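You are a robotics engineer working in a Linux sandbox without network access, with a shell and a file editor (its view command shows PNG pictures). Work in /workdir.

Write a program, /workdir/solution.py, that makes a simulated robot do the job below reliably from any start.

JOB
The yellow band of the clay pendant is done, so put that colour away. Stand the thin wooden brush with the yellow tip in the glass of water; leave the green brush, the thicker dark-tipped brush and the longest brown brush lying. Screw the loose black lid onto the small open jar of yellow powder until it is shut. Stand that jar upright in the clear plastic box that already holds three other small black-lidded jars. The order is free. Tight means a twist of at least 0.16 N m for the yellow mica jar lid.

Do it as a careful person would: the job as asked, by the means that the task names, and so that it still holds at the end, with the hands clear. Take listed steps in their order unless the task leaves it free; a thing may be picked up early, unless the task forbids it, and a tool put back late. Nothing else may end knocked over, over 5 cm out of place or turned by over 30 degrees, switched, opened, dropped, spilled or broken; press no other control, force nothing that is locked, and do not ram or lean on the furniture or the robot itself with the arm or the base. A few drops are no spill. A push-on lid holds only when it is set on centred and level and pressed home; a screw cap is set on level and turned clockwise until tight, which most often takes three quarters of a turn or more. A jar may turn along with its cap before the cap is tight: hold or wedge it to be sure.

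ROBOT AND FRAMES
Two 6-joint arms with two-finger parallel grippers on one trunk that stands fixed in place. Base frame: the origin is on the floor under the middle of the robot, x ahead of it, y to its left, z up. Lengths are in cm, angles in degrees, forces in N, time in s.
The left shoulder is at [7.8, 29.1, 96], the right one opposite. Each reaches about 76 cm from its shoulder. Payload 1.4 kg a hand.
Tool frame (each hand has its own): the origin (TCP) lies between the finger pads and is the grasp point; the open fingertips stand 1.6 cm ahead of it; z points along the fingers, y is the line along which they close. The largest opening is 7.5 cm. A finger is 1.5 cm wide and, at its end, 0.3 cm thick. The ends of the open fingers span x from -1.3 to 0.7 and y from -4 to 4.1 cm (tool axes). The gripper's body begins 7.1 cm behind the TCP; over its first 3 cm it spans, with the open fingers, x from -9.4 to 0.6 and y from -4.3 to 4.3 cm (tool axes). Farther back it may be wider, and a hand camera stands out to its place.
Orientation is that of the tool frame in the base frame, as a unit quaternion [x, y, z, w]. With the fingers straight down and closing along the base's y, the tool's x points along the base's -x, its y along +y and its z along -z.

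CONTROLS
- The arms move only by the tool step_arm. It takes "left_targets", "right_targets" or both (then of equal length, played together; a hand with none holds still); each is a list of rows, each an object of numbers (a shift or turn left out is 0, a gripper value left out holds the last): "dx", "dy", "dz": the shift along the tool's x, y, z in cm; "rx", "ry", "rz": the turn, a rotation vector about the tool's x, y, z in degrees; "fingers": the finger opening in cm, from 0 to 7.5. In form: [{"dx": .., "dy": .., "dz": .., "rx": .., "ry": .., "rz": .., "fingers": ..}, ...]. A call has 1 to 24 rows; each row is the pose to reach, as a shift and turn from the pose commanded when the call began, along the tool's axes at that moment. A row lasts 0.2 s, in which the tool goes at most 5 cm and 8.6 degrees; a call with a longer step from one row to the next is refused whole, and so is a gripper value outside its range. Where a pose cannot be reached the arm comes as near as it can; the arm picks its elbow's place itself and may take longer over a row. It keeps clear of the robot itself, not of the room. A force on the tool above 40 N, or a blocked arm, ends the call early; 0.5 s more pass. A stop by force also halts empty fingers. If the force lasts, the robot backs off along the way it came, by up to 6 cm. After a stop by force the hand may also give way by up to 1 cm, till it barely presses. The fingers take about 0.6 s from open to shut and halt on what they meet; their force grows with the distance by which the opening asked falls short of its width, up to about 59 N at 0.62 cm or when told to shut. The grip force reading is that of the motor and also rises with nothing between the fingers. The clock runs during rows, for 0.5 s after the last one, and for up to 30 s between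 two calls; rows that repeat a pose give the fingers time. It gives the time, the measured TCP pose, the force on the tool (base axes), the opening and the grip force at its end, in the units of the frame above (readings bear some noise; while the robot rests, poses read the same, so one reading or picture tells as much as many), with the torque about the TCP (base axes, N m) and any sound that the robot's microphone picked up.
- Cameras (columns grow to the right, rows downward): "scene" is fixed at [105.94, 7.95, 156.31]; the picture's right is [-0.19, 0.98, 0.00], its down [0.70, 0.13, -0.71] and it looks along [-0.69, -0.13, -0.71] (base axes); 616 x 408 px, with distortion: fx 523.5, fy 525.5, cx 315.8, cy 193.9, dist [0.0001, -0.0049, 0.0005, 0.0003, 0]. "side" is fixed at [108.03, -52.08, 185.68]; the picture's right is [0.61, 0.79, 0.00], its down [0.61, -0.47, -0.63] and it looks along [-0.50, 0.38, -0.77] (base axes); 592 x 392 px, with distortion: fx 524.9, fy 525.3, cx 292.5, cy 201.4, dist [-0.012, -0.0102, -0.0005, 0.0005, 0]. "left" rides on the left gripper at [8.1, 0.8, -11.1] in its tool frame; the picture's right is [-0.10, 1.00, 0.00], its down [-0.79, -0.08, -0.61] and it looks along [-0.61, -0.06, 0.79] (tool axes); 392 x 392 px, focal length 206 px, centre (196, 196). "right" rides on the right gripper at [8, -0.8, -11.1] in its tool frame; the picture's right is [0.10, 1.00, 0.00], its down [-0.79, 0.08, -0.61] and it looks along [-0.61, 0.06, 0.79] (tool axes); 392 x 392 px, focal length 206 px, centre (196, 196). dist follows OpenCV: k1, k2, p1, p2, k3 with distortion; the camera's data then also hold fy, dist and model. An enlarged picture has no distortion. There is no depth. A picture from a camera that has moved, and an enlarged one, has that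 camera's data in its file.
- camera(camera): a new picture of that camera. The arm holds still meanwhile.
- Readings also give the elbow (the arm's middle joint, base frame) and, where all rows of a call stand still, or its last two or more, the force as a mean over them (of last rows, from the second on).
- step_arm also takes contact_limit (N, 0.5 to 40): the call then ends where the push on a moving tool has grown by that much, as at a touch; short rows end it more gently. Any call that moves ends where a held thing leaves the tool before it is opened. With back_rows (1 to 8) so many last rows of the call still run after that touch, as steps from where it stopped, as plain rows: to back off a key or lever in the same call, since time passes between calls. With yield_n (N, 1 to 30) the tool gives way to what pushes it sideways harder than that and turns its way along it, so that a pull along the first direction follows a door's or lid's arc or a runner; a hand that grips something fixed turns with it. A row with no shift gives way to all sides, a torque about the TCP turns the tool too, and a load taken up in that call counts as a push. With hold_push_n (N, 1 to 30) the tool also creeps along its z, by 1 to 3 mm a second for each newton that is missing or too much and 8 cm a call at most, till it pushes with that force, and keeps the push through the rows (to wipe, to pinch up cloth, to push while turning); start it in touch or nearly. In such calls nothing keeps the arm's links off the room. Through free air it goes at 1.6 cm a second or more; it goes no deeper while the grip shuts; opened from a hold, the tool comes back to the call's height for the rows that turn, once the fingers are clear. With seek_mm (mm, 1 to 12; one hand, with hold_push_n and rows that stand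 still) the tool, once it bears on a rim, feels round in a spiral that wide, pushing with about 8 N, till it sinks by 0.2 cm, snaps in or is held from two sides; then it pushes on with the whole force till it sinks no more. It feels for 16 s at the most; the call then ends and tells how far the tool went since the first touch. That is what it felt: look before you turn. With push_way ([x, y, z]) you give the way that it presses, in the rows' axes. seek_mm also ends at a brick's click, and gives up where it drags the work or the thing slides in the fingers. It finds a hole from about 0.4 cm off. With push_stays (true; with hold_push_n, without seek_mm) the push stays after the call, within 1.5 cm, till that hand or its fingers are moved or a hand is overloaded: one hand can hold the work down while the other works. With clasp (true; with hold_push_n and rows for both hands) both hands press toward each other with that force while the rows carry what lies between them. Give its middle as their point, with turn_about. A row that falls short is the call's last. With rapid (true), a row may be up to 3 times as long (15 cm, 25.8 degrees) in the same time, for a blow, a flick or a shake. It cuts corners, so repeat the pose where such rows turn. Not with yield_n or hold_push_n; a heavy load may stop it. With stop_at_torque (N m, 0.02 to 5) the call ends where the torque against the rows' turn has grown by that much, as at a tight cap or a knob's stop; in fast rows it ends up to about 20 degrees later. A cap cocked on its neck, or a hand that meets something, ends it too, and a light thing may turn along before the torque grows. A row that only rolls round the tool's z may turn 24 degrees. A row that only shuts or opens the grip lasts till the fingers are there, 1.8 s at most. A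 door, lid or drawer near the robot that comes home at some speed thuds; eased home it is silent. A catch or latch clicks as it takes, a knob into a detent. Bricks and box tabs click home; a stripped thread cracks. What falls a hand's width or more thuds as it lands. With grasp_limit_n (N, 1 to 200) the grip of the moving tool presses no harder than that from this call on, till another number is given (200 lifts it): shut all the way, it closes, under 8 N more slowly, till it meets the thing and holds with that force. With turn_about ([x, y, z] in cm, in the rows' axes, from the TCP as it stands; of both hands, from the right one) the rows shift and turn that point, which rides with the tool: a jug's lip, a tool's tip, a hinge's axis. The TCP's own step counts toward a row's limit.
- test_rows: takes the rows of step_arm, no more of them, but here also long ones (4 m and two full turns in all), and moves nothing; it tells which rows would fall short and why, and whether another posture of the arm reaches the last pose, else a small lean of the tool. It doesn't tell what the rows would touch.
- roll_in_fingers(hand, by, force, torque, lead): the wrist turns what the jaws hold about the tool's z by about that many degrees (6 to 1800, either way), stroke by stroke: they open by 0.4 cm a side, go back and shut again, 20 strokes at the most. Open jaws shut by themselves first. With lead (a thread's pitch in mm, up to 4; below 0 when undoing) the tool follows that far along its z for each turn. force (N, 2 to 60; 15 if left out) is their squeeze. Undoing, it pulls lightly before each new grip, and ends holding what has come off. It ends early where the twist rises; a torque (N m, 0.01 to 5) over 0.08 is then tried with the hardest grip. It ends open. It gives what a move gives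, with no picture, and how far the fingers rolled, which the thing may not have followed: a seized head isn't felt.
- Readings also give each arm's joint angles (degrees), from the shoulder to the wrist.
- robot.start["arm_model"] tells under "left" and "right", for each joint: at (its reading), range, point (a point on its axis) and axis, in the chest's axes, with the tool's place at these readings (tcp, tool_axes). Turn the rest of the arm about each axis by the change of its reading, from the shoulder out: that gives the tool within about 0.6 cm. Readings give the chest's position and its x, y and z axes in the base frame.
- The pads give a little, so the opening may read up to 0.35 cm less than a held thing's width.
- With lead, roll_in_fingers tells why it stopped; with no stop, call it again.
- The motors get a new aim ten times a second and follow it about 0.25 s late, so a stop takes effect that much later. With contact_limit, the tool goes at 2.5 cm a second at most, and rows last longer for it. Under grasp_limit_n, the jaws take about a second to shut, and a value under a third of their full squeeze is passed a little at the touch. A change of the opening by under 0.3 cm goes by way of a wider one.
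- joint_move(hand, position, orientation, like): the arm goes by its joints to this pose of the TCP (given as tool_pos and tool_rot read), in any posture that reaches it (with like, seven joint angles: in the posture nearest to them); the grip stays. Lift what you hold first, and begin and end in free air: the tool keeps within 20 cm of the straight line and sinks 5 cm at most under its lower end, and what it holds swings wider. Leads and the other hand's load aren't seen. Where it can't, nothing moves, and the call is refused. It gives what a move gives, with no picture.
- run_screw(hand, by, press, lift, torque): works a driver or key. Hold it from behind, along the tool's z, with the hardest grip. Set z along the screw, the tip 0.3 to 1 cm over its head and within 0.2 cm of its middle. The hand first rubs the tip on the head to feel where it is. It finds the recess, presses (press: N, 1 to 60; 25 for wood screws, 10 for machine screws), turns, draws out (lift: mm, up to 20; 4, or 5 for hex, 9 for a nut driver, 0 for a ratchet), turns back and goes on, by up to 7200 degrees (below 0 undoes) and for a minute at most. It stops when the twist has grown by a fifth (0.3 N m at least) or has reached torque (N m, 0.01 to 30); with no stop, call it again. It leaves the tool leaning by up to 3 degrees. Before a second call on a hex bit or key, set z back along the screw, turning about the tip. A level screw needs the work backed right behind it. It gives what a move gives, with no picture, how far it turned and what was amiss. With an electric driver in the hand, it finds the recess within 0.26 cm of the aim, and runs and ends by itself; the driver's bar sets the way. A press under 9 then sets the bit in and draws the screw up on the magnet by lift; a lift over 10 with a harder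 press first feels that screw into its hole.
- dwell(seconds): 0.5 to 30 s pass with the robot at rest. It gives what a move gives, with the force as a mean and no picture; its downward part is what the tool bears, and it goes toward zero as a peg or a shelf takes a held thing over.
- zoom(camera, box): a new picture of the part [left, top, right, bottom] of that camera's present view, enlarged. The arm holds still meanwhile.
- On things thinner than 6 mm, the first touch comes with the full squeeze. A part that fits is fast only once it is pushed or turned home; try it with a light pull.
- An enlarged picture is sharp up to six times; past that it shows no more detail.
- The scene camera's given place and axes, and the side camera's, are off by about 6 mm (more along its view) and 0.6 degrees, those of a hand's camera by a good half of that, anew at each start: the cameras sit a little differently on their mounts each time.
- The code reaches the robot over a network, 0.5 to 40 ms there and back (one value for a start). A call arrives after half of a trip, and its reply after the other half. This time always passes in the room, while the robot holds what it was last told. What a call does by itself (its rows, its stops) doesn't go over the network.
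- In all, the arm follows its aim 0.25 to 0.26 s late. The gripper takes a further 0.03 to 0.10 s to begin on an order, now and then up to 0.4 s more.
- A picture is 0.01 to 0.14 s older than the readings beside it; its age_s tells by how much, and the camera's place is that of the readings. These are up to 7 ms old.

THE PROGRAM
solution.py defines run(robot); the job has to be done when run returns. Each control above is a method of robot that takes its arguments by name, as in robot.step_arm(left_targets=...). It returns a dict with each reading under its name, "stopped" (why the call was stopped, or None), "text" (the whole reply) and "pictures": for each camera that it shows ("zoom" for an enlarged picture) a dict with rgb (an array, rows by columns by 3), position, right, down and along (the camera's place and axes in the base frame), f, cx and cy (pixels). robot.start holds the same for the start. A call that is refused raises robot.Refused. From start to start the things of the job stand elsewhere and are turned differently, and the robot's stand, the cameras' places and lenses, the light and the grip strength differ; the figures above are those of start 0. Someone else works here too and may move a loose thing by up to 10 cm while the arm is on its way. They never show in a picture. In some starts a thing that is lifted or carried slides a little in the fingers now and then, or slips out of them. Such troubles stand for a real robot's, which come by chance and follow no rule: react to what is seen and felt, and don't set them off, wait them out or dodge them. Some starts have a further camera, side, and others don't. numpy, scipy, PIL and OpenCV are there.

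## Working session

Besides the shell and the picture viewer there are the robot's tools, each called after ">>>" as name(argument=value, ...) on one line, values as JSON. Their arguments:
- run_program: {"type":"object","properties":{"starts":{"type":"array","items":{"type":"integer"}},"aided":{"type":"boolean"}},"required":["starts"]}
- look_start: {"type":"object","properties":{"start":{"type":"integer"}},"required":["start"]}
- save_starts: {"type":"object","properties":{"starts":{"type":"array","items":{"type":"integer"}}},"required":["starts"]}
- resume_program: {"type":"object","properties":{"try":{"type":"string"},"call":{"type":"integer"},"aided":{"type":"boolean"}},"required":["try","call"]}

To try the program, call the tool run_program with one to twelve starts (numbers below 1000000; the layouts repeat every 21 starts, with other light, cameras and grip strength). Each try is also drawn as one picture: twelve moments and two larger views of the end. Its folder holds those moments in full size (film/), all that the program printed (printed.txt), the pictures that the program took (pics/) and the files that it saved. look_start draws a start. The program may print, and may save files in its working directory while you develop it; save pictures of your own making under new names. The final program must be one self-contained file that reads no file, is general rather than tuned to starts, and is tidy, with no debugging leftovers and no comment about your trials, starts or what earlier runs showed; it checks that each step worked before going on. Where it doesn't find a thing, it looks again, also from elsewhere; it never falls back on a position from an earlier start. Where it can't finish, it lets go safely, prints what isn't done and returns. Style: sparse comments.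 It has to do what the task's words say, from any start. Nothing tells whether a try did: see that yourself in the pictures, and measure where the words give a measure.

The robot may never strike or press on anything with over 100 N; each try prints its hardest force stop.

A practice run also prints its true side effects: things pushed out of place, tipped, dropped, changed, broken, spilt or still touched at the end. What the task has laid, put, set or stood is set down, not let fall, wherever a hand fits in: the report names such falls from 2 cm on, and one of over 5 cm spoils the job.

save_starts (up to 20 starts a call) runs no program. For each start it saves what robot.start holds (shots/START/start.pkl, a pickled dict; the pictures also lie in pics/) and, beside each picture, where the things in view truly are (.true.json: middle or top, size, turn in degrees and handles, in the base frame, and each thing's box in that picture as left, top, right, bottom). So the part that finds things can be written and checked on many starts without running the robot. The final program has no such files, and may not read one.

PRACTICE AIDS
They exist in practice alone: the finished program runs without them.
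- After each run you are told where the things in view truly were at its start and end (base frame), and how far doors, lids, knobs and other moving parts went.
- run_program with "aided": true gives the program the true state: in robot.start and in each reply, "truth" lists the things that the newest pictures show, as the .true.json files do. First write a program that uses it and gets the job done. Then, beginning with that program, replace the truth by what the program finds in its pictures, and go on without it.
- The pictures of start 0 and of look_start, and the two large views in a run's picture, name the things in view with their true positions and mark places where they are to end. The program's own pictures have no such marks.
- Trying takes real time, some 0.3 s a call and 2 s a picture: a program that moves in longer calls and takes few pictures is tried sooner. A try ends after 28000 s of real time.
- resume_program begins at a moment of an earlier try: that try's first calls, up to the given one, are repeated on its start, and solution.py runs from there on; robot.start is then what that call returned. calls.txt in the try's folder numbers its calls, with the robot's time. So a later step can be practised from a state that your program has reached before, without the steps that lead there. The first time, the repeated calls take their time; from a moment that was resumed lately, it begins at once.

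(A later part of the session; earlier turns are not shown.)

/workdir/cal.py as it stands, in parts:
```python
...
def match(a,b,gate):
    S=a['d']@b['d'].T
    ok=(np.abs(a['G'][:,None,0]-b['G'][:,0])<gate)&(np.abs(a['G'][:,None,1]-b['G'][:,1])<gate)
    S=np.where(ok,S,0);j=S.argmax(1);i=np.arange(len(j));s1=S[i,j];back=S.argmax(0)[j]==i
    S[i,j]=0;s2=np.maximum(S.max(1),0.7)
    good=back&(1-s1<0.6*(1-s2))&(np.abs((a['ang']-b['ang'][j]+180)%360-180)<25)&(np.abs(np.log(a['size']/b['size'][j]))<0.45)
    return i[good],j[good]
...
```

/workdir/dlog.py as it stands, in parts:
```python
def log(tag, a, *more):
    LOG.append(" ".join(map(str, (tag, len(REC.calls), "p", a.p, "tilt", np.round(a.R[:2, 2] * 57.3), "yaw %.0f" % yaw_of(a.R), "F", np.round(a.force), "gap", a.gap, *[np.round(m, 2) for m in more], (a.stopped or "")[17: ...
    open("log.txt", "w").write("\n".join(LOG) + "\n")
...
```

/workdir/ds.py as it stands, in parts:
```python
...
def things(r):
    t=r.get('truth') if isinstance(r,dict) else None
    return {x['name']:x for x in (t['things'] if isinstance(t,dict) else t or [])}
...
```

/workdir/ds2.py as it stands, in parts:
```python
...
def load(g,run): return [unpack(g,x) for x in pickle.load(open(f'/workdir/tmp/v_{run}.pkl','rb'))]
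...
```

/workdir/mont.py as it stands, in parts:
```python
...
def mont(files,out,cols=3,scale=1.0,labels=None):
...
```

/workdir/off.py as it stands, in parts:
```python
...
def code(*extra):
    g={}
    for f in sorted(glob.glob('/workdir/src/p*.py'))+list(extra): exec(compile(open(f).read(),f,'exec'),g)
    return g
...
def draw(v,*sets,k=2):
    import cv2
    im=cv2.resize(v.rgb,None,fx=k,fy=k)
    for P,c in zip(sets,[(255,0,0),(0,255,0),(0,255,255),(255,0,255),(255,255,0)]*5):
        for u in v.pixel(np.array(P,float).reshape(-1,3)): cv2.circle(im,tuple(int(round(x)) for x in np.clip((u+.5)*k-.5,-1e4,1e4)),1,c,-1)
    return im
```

```bash
cd /workdir && cat > t23.py <<'E'
import pickle,sys,glob,re,numpy as np,off
np.set_printoptions(suppress=True,linewidth=220,precision=2)
for d in sorted(sum([glob.glob(f'runs/{a}*') for a in sys.argv[1:]],[])):
    first=None;n=0
    for l in open(d+'/log.txt'):
        m=re.match(r'(twist|seated) (\d+) p (\[.*?\]) tilt (\[.*?\]) yaw (\S+) F (\[.*?\]) gap \S+ (\S+) (\[.*?\])',l)
        if not m: continue
        if first is None: first=m;sunk=[]
        sunk.append(float(m[7]))
        if m[1]=='seated':
            print(d[5:],first[2],'yaw',first[5],'tilt',first[4],'meas',first[8],'F',first[6],'OK ' if sunk[-1]>.65 else 'NO ',sunk);first=None
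E
python3 t23.py 030 031 | sed 's/  */ /g' | sort -k4,4n
```

```text
030_start14 86 yaw -60 tilt [0. 0.] meas [ 0.03 -0.01] F [ 1. -0. 4.] OK [0.28, 0.24, 0.75, 1.08]
031_start203 79 yaw -60 tilt [ 0. -0.] meas [ 0.15 -0.05] F [ 0. -0. 3.] OK [0.17, 0.86, 0.98]
030_start10 74 yaw -50 tilt [ 1. -0.] meas [ 0.14 -0.19] F [-4. 4. 3.] OK [0.15, 0.07, 0.08, 0.09, 0.13, 0.65, 1.04]
030_start11 75 yaw -50 tilt [-0. 0.] meas [-0.05 -0.01] F [ 4. -1. 1.] OK [0.61, 0.96, 0.95]
030_start13 76 yaw -50 tilt [ 0. -0.] meas [ 0.12 -0.16] F [ 5. -4. -0.] NO [0.05, 0.07, 0.0, 0.01, -0.01, -0.01, 0.36]
030_start14 73 yaw -50 tilt [0. 0.] meas [-0.02 0.01] F [-2. 2. 3.] NO [0.24, 0.16, 0.12, 0.11, 0.13, 0.14, 0.17]
031_start200 83 yaw -50 tilt [-0. 0.] meas [-0.07 0. ] F [-4. 1. -1.] OK [0.48, 0.98, 1.04]
031_start201 72 yaw -50 tilt [-0. -0.] meas [-0. -0.04] F [ 0. -1. 1.] OK [0.43, 0.9, 0.89]
031_start206 120 yaw -50 tilt [-0. 0.] meas [-0.22 0.1 ] F [-3. 2. 1.] OK [0.27, 0.32, 0.92, 1.06]
031_start206 72 yaw -50 tilt [ 0. -0.] meas [-0.06 0.01] F [ 4. -2. 6.] NO [-0.29, -0.4, -0.4, -0.4, -0.38, -0.38, -0.34]
031_start206 96 yaw -50 tilt [ 0. -0.] meas [ 0.06 -0.11] F [ 6. -4. 5.] NO [0.12, -0.01, -0.0, 0.02, 0.03, 0.05, 0.07]
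031_start209 101 yaw -50 tilt [0. 0.] meas [-0.04 0.06] F [ 2. -1. 3.] NO [0.14, 0.06, 0.0, 0.04, 0.04, 0.04, 0.04]
031_start209 114 yaw -50 tilt [0. 0.] meas [ 0.06 -0.02] F [ 5. -3. 5.] OK [0.2, 0.83, 1.04]
031_start209 81 yaw -50 tilt [ 1. -0.] meas [ 0.32 -0.22] F [ 4. -3. -0.] NO [-0.2, 0.08, 0.07, 0.04, 0.08, 0.09, 0.1]
030_start12 72 yaw 90 tilt [-0. 0.] meas [ 0. -0.02] F [ 0. -1. 2.] OK [0.83, 1.05]
030_start13 95 yaw 90 tilt [ 0. -0.] meas [-0.03 -0.03] F [-1. 1. 5.] OK [-0.01, 0.73, 0.83]
030_start16 70 yaw 90 tilt [-0. 0.] meas [0.02 0.04] F [ 2. -0. 2.] OK [0.79, 1.05]
030_start17 80 yaw 90 tilt [-0. -0.] meas [ 0.02 -0.03] F [-0. 1. 2.] OK [0.57, 1.01, 1.04]
031_start202 78 yaw 90 tilt [-0. -0.] meas [-0.01 -0.11] F [ 3. -2. 0.] OK [0.57, 1.01, 0.99]
031_start204 72 yaw 90 tilt [-0. -0.] meas [ 0.05 -0.08] F [-1. 1. 4.] OK [0.02, 0.79, 0.86]
031_start205 107 yaw 90 tilt [ 0. -0.] meas [-0.04 0.01] F [-0. -1. 4.] OK [0.34, 0.96, 1.23]
031_start205 71 yaw 90 tilt [ 0. -0.] meas [ 0.18 -0.07] F [1. 0. 5.] NO [0.11, 0.03, 0.03, 0.03, 0.01, -0.05, -0.13]
031_start205 92 yaw 90 tilt [ 0. -0.] meas [ 0.03 -0.09] F [-1. 0. 4.] NO [0.2, 0.19, 0.19, 0.17, 0.15, 0.1, 0.19]
031_start207 71 yaw 90 tilt [-0. -1.] meas [ 0.03 -0.16] F [ 2. -1. 4.] OK [0.17, 0.98, 0.98]
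031_start208 78 yaw 90 tilt [ 0. -0.] meas [ 0.03 -0.05] F [0. 1. 4.] NO [0.18, 0.21, 0.19, 0.17, 0.19, 0.14, 0.16]
031_start208 95 yaw 90 tilt [-0. -0.] meas [-0.2 -0.07] F [-5. 2. 1.] OK [0.73, 1.04]
031_start211 68 yaw 90 tilt [-0. 0.] meas [-0.06 -0.01] F [-0. 1. 2.] OK [0.82, 1.08]
030_start21 74 yaw 100 tilt [-0. 0.] meas [-0.15 0.06] F [ 1. -0. 0.] OK [0.79, 1.01]
031_start210 72 yaw 100 tilt [ 0. -0.] meas [ 0.05 -0.04] F [ 2. -1. 4.] OK [0.1, 0.94, 0.92]
```

```bash
cd /workdir && cat > t24.py <<'E'
import pickle,sys,glob,re,numpy as np
np.set_printoptions(suppress=True,linewidth=220,precision=2)
for d in sorted(sum([glob.glob(f'runs/{a}*') for a in sys.argv[1:]],[])):
    D=pickle.load(open(d+'/rec.pkl','rb'));first={};out={}
    for k,(n,kw,r) in enumerate([(0,0,D['start'])]+D['calls']):
        t=r.get('truth') if isinstance(r,dict) else None
        t=t['things'] if isinstance(t,dict) else t or []
        names=[x['name'] for x in t]
        for x in t:
            if x['name'] in('clay scrap','clay offcut','letter stamp','yellow mica jar','yellow mica jar lid','round paint brush') or names.count(x['name'])>1: continue
            p=np.array(x.get('centre',x.get('top')));p0=first.setdefault(x['name'],p)
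            if np.linalg.norm(p-p0)>.5 and x['name'] not in out: out[x['name']]=(k,p-p0)
    print(d,out)
E
python3 t24.py 027 030
```

```text
runs/027_start1 {}
runs/027_start2 {}
runs/027_start3 {}
runs/027_start4 {}
runs/027_start5 {}
runs/027_start6 {}
runs/027_start7 {}
runs/027_start9 {}
runs/030_start10 {}
runs/030_start11 {}
runs/030_start12 {}
runs/030_start13 {}
runs/030_start14 {}
runs/030_start16 {}
runs/030_start17 {}
runs/030_start21 {}
```

```bash
cd /workdir && cat > t25.py <<'E'
import pickle,sys,glob,re,numpy as np
from scipy.spatial.transform import Rotation as Ro
from ds import things
np.set_printoptions(suppress=True,linewidth=220,precision=1)
for d in sorted(sum([glob.glob(f'runs/{a}*') for a in sys.argv[1:]],[])):
    D=pickle.load(open(d+'/rec.pkl','rb'));out=[]
    for side,name,lo,hi in(('left','yellow mica jar lid',3.2,3.7),('right','yellow mica jar lid',3.2,3.7),('left','round paint brush',.2,.7)):
        L=[]
        for k,(n,kw,r) in enumerate(D['calls']):
            t=things(r)
            if name in t and lo<r[side+'_finger_gap']<hi:
                v=Ro.from_quat(r[side+'_tool_rot']).inv().apply(np.array(t[name]['centre'])-r[side+'_tool_pos'])
                if np.linalg.norm(v)<(2 if side=='right' else 5): L.append(v)
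        if L: out.append(f"{side[0]} {name[-5:]} n{len(L)} range {np.ptp(L,axis=0)}")
    print(d[5:],*out)
E
python3 t25.py 027 030
```

```text
Traceback (most recent call last):
  File "/workdir/t25.py", line 11, in <module>
    if name in t and lo<r[side+'_finger_gap']<hi:
                        ~^^^^^^^^^^^^^^^^^^^^
KeyError: 'left_finger_gap'
```

```bash
cd /workdir && sed -i "s/if name in t and lo<r\[side+'_finger_gap'\]<hi:/if name in t and n=='step_arm' and lo<r[side+'_finger_gap']<hi:/" t25.py && python3 t25.py 027 030
```

```text
027_start1 l r lid n55 range [0.5 0.6 0.3] r r lid n9 range [0.2 1.1 0.2] l brush n9 range [0.3 0.2 0.3]
027_start2 l r lid n68 range [0.4 0.4 0.4] r r lid n23 range [2.1 1.4 1.4] l brush n8 range [0.4 0.2 0.4]
027_start3 l r lid n42 range [1.7 1.4 0.5] l brush n3 range [0.1 0.1 0.1]
027_start4 l r lid n63 range [0.5 1.1 0.5] r r lid n11 range [0.4 0.9 0.4] l brush n16 range [0.9 1.1 0.4]
027_start5 l r lid n59 range [1.  0.5 1. ] r r lid n26 range [1.9 0.9 0.7] l brush n9 range [0.5 0.2 0.5]
027_start6 l r lid n51 range [1.6 1.5 0.6] r r lid n13 range [0.4 0.4 0.4] l brush n9 range [0.5 0.9 0.2]
027_start7 l r lid n68 range [0.6 0.5 0.9] r r lid n21 range [0.4 0.6 0.4] l brush n11 range [0.2 0.2 0.4]
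027_start9 l r lid n67 range [1.2 1.2 0.7] r r lid n15 range [2.1 1.  2.2] l brush n8 range [0.5 0.9 0.4]
030_start10 l r lid n71 range [1.3 1.2 0.5] r r lid n25 range [1.8 1.  1.8]
030_start11 l r lid n64 range [1.3 0.9 0.5] r r lid n25 range [2.6 0.6 1. ] l brush n6 range [1.  0.8 0.6]
030_start12 l r lid n62 range [0.7 0.6 0.4] r r lid n10 range [0.4 1.1 0.3] l brush n11 range [0.4 0.7 0.5]
030_start13 l r lid n90 range [1.1 0.9 0.4] r r lid n16 range [0.9 0.7 0.3] l brush n11 range [0.8 0.7 0.4]
030_start14 l r lid n78 range [1.  0.6 1.1] r r lid n16 range [0.4 0.9 0.4] l brush n9 range [0.5 0.3 0.5]
030_start16 l r lid n68 range [0.4 0.5 0.5] r r lid n17 range [0.2 0.6 0.5] l brush n9 range [0.3 0.5 0.3]
030_start17 l r lid n71 range [1.3 0.6 0.5] r r lid n12 range [0.4 0.2 0.2] l brush n9 range [0.5 0.7 0.5]
030_start21 l r lid n62 range [1.9 1.2 0.9] r r lid n12 range [0.3 0.3 0.2] l brush n10 range [2.  1.4 2.6]
```

```bash
cd /workdir && cat > t26.py <<'E'
import pickle,sys,glob,re,numpy as np
from scipy.spatial.transform import Rotation as Ro
from ds import things
np.set_printoptions(suppress=True,linewidth=220,precision=1)
D=pickle.load(open(f'runs/{sys.argv[1]}/rec.pkl','rb'));name=sys.argv[2];side=sys.argv[3];lo,hi=map(float,sys.argv[4:6])
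for k,(n,kw,r) in enumerate(D['calls']):
    t=things(r)
    if name in t and n=='step_arm' and lo<r[side+'_finger_gap']<hi:
        x=t[name];v=Ro.from_quat(r[side+'_tool_rot']).inv().apply(np.array(x['centre'])-r[side+'_tool_pos'])
        print(k+1,[q[0] for q in kw if 'targets' in q],r[side+'_tool_pos'],v,x['centre'],x['yaw'],x.get('tilt'),r[side+'_finger_gap'])
print(x)
E
python3 t26.py 030_start21 'round paint brush' left .2 .7;python3 t26.py 030_start11 'round paint brush' left .2 .7
```

```text
179 ['l'] [36.99, 14.86, 81.39] [ 1.9 -0.6  0.6] [36.3, 16.5, 80.4] 93.0 0 0.39
180 ['l'] [37.02, 14.87, 84.3] [ 1.8 -0.6  0.5] [36.3, 16.5, 83.4] 93.0 1 0.39
181 ['l'] [36.99, 14.94, 98.35] [ 1.8 -0.6  0.6] [36.3, 16.5, 97.3] 93.0 0 0.39
182 ['l'] [44.89, 1.72, 98.62] [ 0.  -1.9 -1.8] [42.3, 1.4, 99.1] 140.0 60 0.39
183 ['l'] [44.78, 1.46, 98.2] [ 0.  -1.9 -1.9] [42.2, 1.2, 98.7] 140.0 60 0.39
184 ['r'] [44.76, 1.45, 98.17] [-0.1 -1.9 -1.8] [42.2, 1.1, 98.7] 140.0 60 0.39
188 ['l'] [44.95, 1.51, 90.0] [-0.1 -1.9 -1.9] [42.3, 1.2, 90.6] 140.0 60 0.39
189 ['l'] [44.93, 1.37, 90.15] [-0.1 -1.9 -2. ] [42.3, 1.1, 90.8] 140.0 60 0.39
190 ['l'] [45.0, 1.36, 89.15] [-0.1 -2.  -1.9] [42.3, 1.0, 89.8] 140.0 60 0.39
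191 ['l'] [44.96, 1.3, 89.15] [-0.1 -1.9 -1.9] [42.3, 1.0, 89.8] 139.0 60 0.39
{'name': 'round paint brush', 'centre': [42.3, 1.0, 89.8], 'size': [20.0, 0.6, 0.6], 'yaw': 139.0, 'tilt': 60, 'foot_top_z': [81.0, 98.6]}
177 ['l'] [36.11, 8.18, 82.3] [3.7 0.4 0.6] [36.3, 11.4, 80.4] 93.0 0 0.38
178 ['l'] [36.12, 8.3, 85.17] [3.7 0.4 0.7] [36.3, 11.5, 83.2] 93.0 0 0.38
179 ['l'] [36.09, 8.37, 99.43] [3.7 0.4 0.8] [36.3, 11.5, 97.3] 93.0 5 0.38
180 ['l'] [41.3, -4.29, 103.77] [4.8 1.2 1.2] [42.4, -4.0, 98.8] 138.0 65 0.38
181 ['l'] [41.26, -4.36, 103.33] [4.7 1.2 1.2] [42.4, -4.1, 98.5] 138.0 65 0.38
182 ['r'] [41.23, -4.38, 103.31] [4.8 1.2 1.2] [42.4, -4.1, 98.4] 138.0 65 0.38
186 ['l'] [41.44, -4.42, 95.22] [4.7 1.2 1.2] [42.5, -4.1, 90.4] 138.0 65 0.38
187 ['l'] [41.28, -4.48, 95.38] [4.7 1.2 1.3] [42.5, -4.2, 90.5] 138.0 65 0.38
188 ['l'] [41.31, -4.57, 94.53] [4.7 1.1 1.2] [42.4, -4.3, 89.7] 138.0 64 0.38
189 ['l'] [41.27, -4.61, 94.6] [4.8 1.2 1.2] [42.4, -4.3, 89.7] 138.0 64 0.38
{'name': 'round paint brush', 'centre': [42.4, -4.3, 89.7], 'size': [20.0, 0.6, 0.6], 'yaw': 138.0, 'tilt': 64, 'foot_top_z': [80.6, 98.9]}
```

```bash
cd /workdir && cat > t27.py <<'E'
import off,ds2,numpy as np,cv2,mont,sys
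g=off.code();globals().update(g);ims=[];lab=[]
for r in sys.argv[1:]:
    V=ds2.load(g,r)
    for v in V:
        if 'stand_brush' in v.by and 'take_brush' not in v.by and 'survey' not in v.by:
            im=v.rgb.copy()
            if v.held:
                _,side,place,R,point,axes=v.held;im=off.draw(v,place+np.array([0,10,20])[:,None]*(R@axes)[:,0],k=1)
            if v.arm is None:
                x,y,w,h=cv2.boundingRect(v.mask);im=im[y:y+h,x:x+w]
            ims.append(cv2.resize(im,(380,int(380*im.shape[0]/im.shape[1]))));lab.append(f'{r[4:]} {v.arm} {v.by[0]}')
mont.mont(ims,'tmp/m.png',5,1,lab)
E
python3 t27.py 031_start210 031_start201 031_start202 031_start205
```

```text
(no output)
```

View /workdir/tmp/m.png

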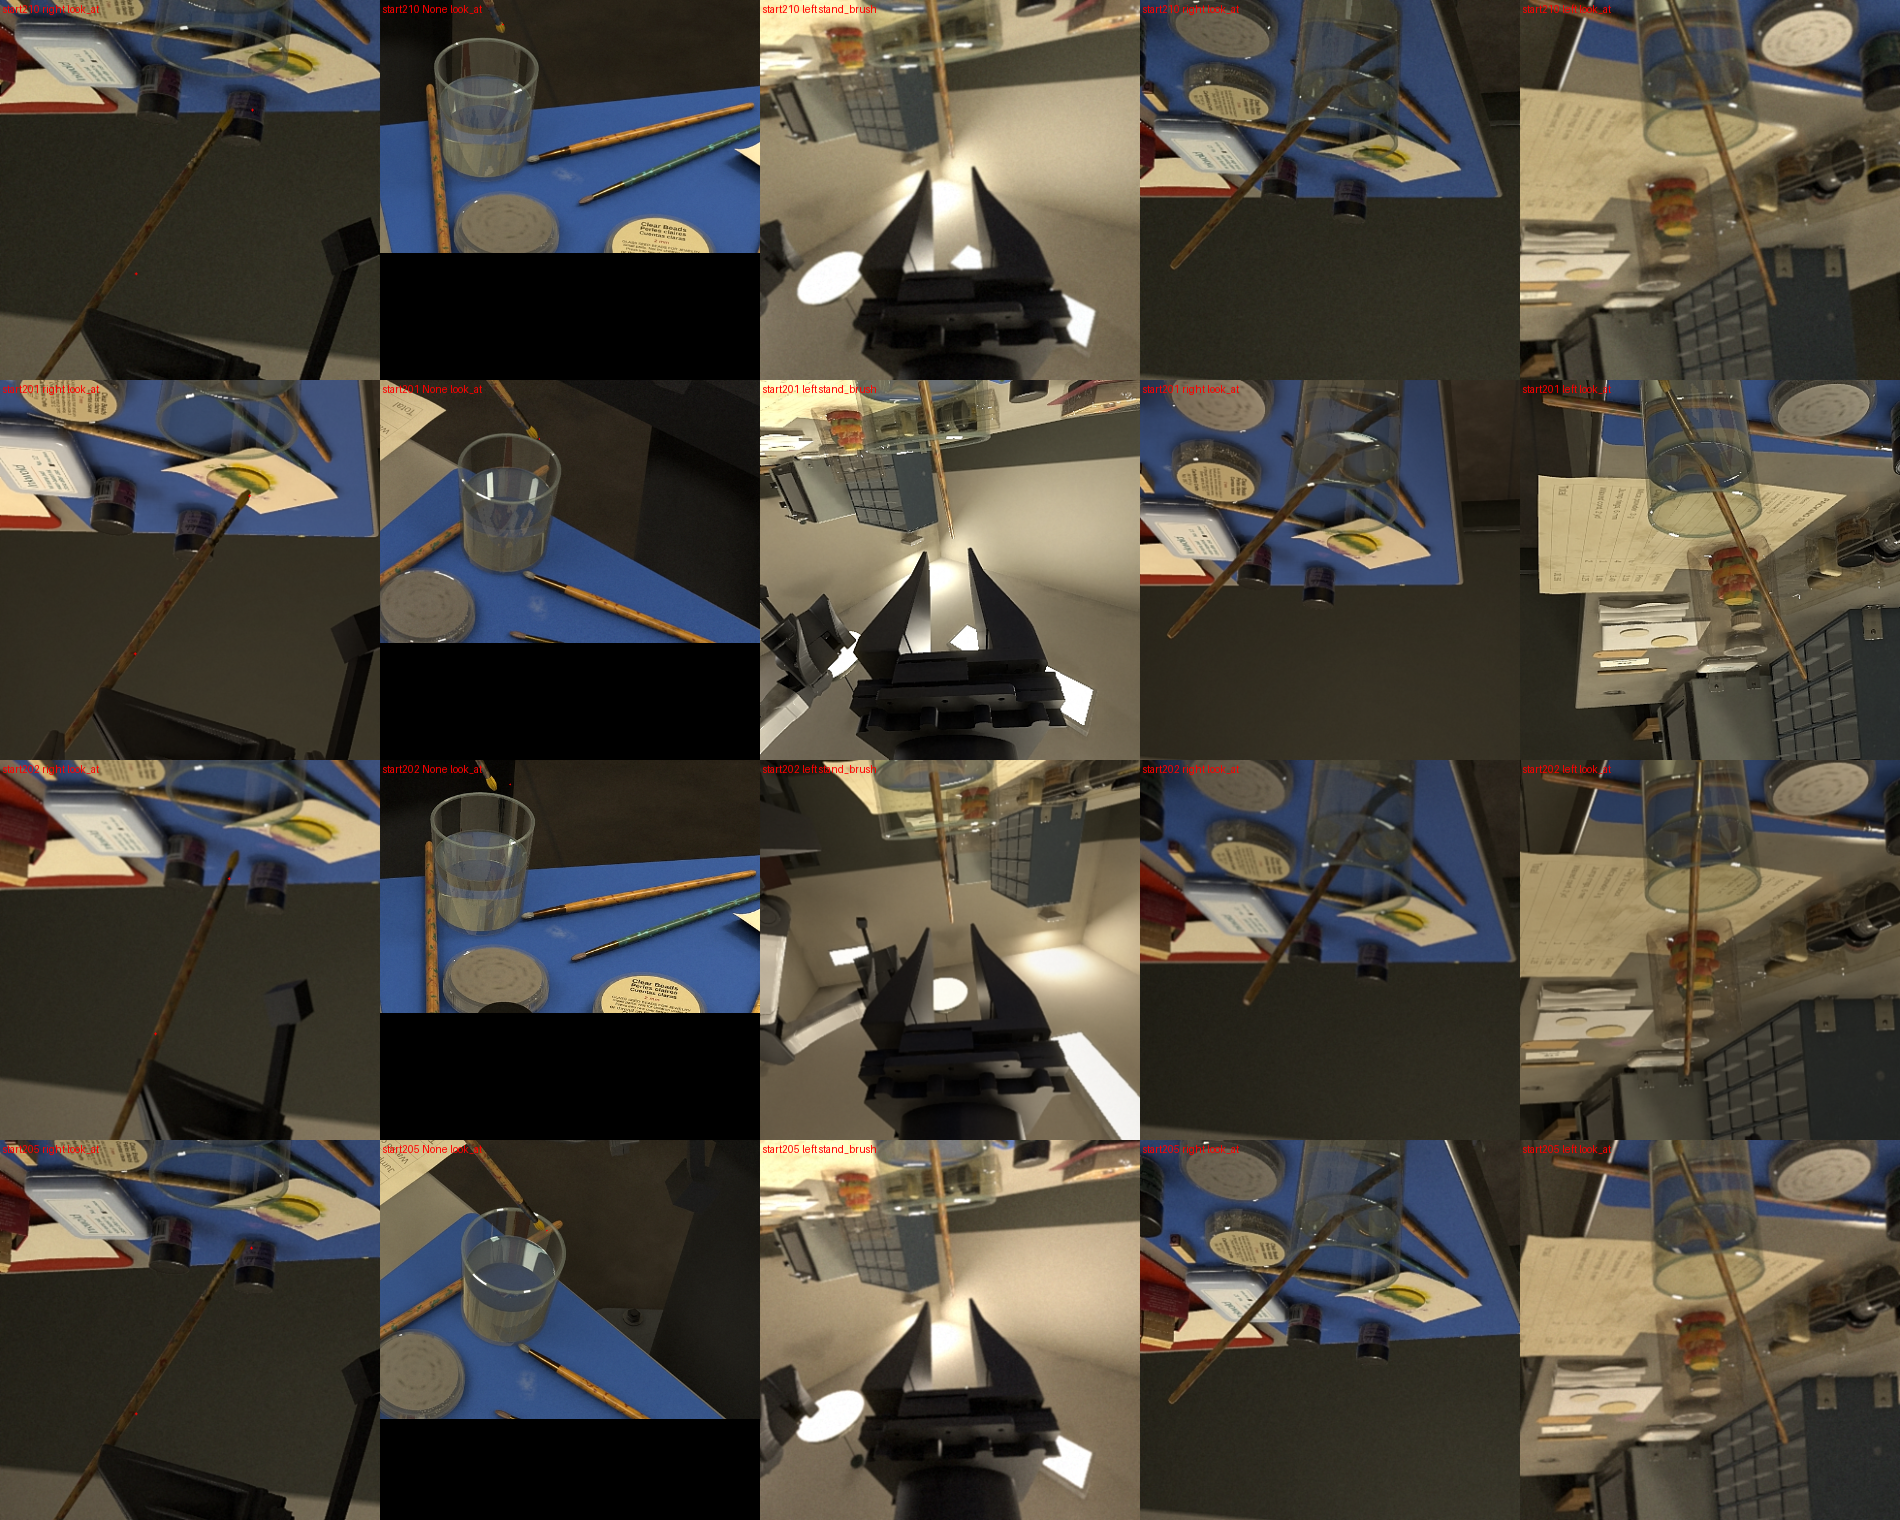

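```bash
cd /workdir && cat > t28.py <<'E'
import off,ds2,numpy as np,cv2,mont,sys
g=off.code();globals().update(g);ims=[];lab=[]
for r in sys.argv[1:]:
    V=ds2.load(g,r)
    for v in V:
        if 'take_brush' in v.by and 'survey' not in v.by and 'tour' not in v.by:
            ims.append(off.draw(v,np.linspace(*v.known['brush'],11),k=1));lab.append(r)
mont.mont(ims,'tmp/m.png',4,1,lab)
E
python3 t28.py 031_start210 031_start201 031_start202 030_start21
```

```text
(no output)
```

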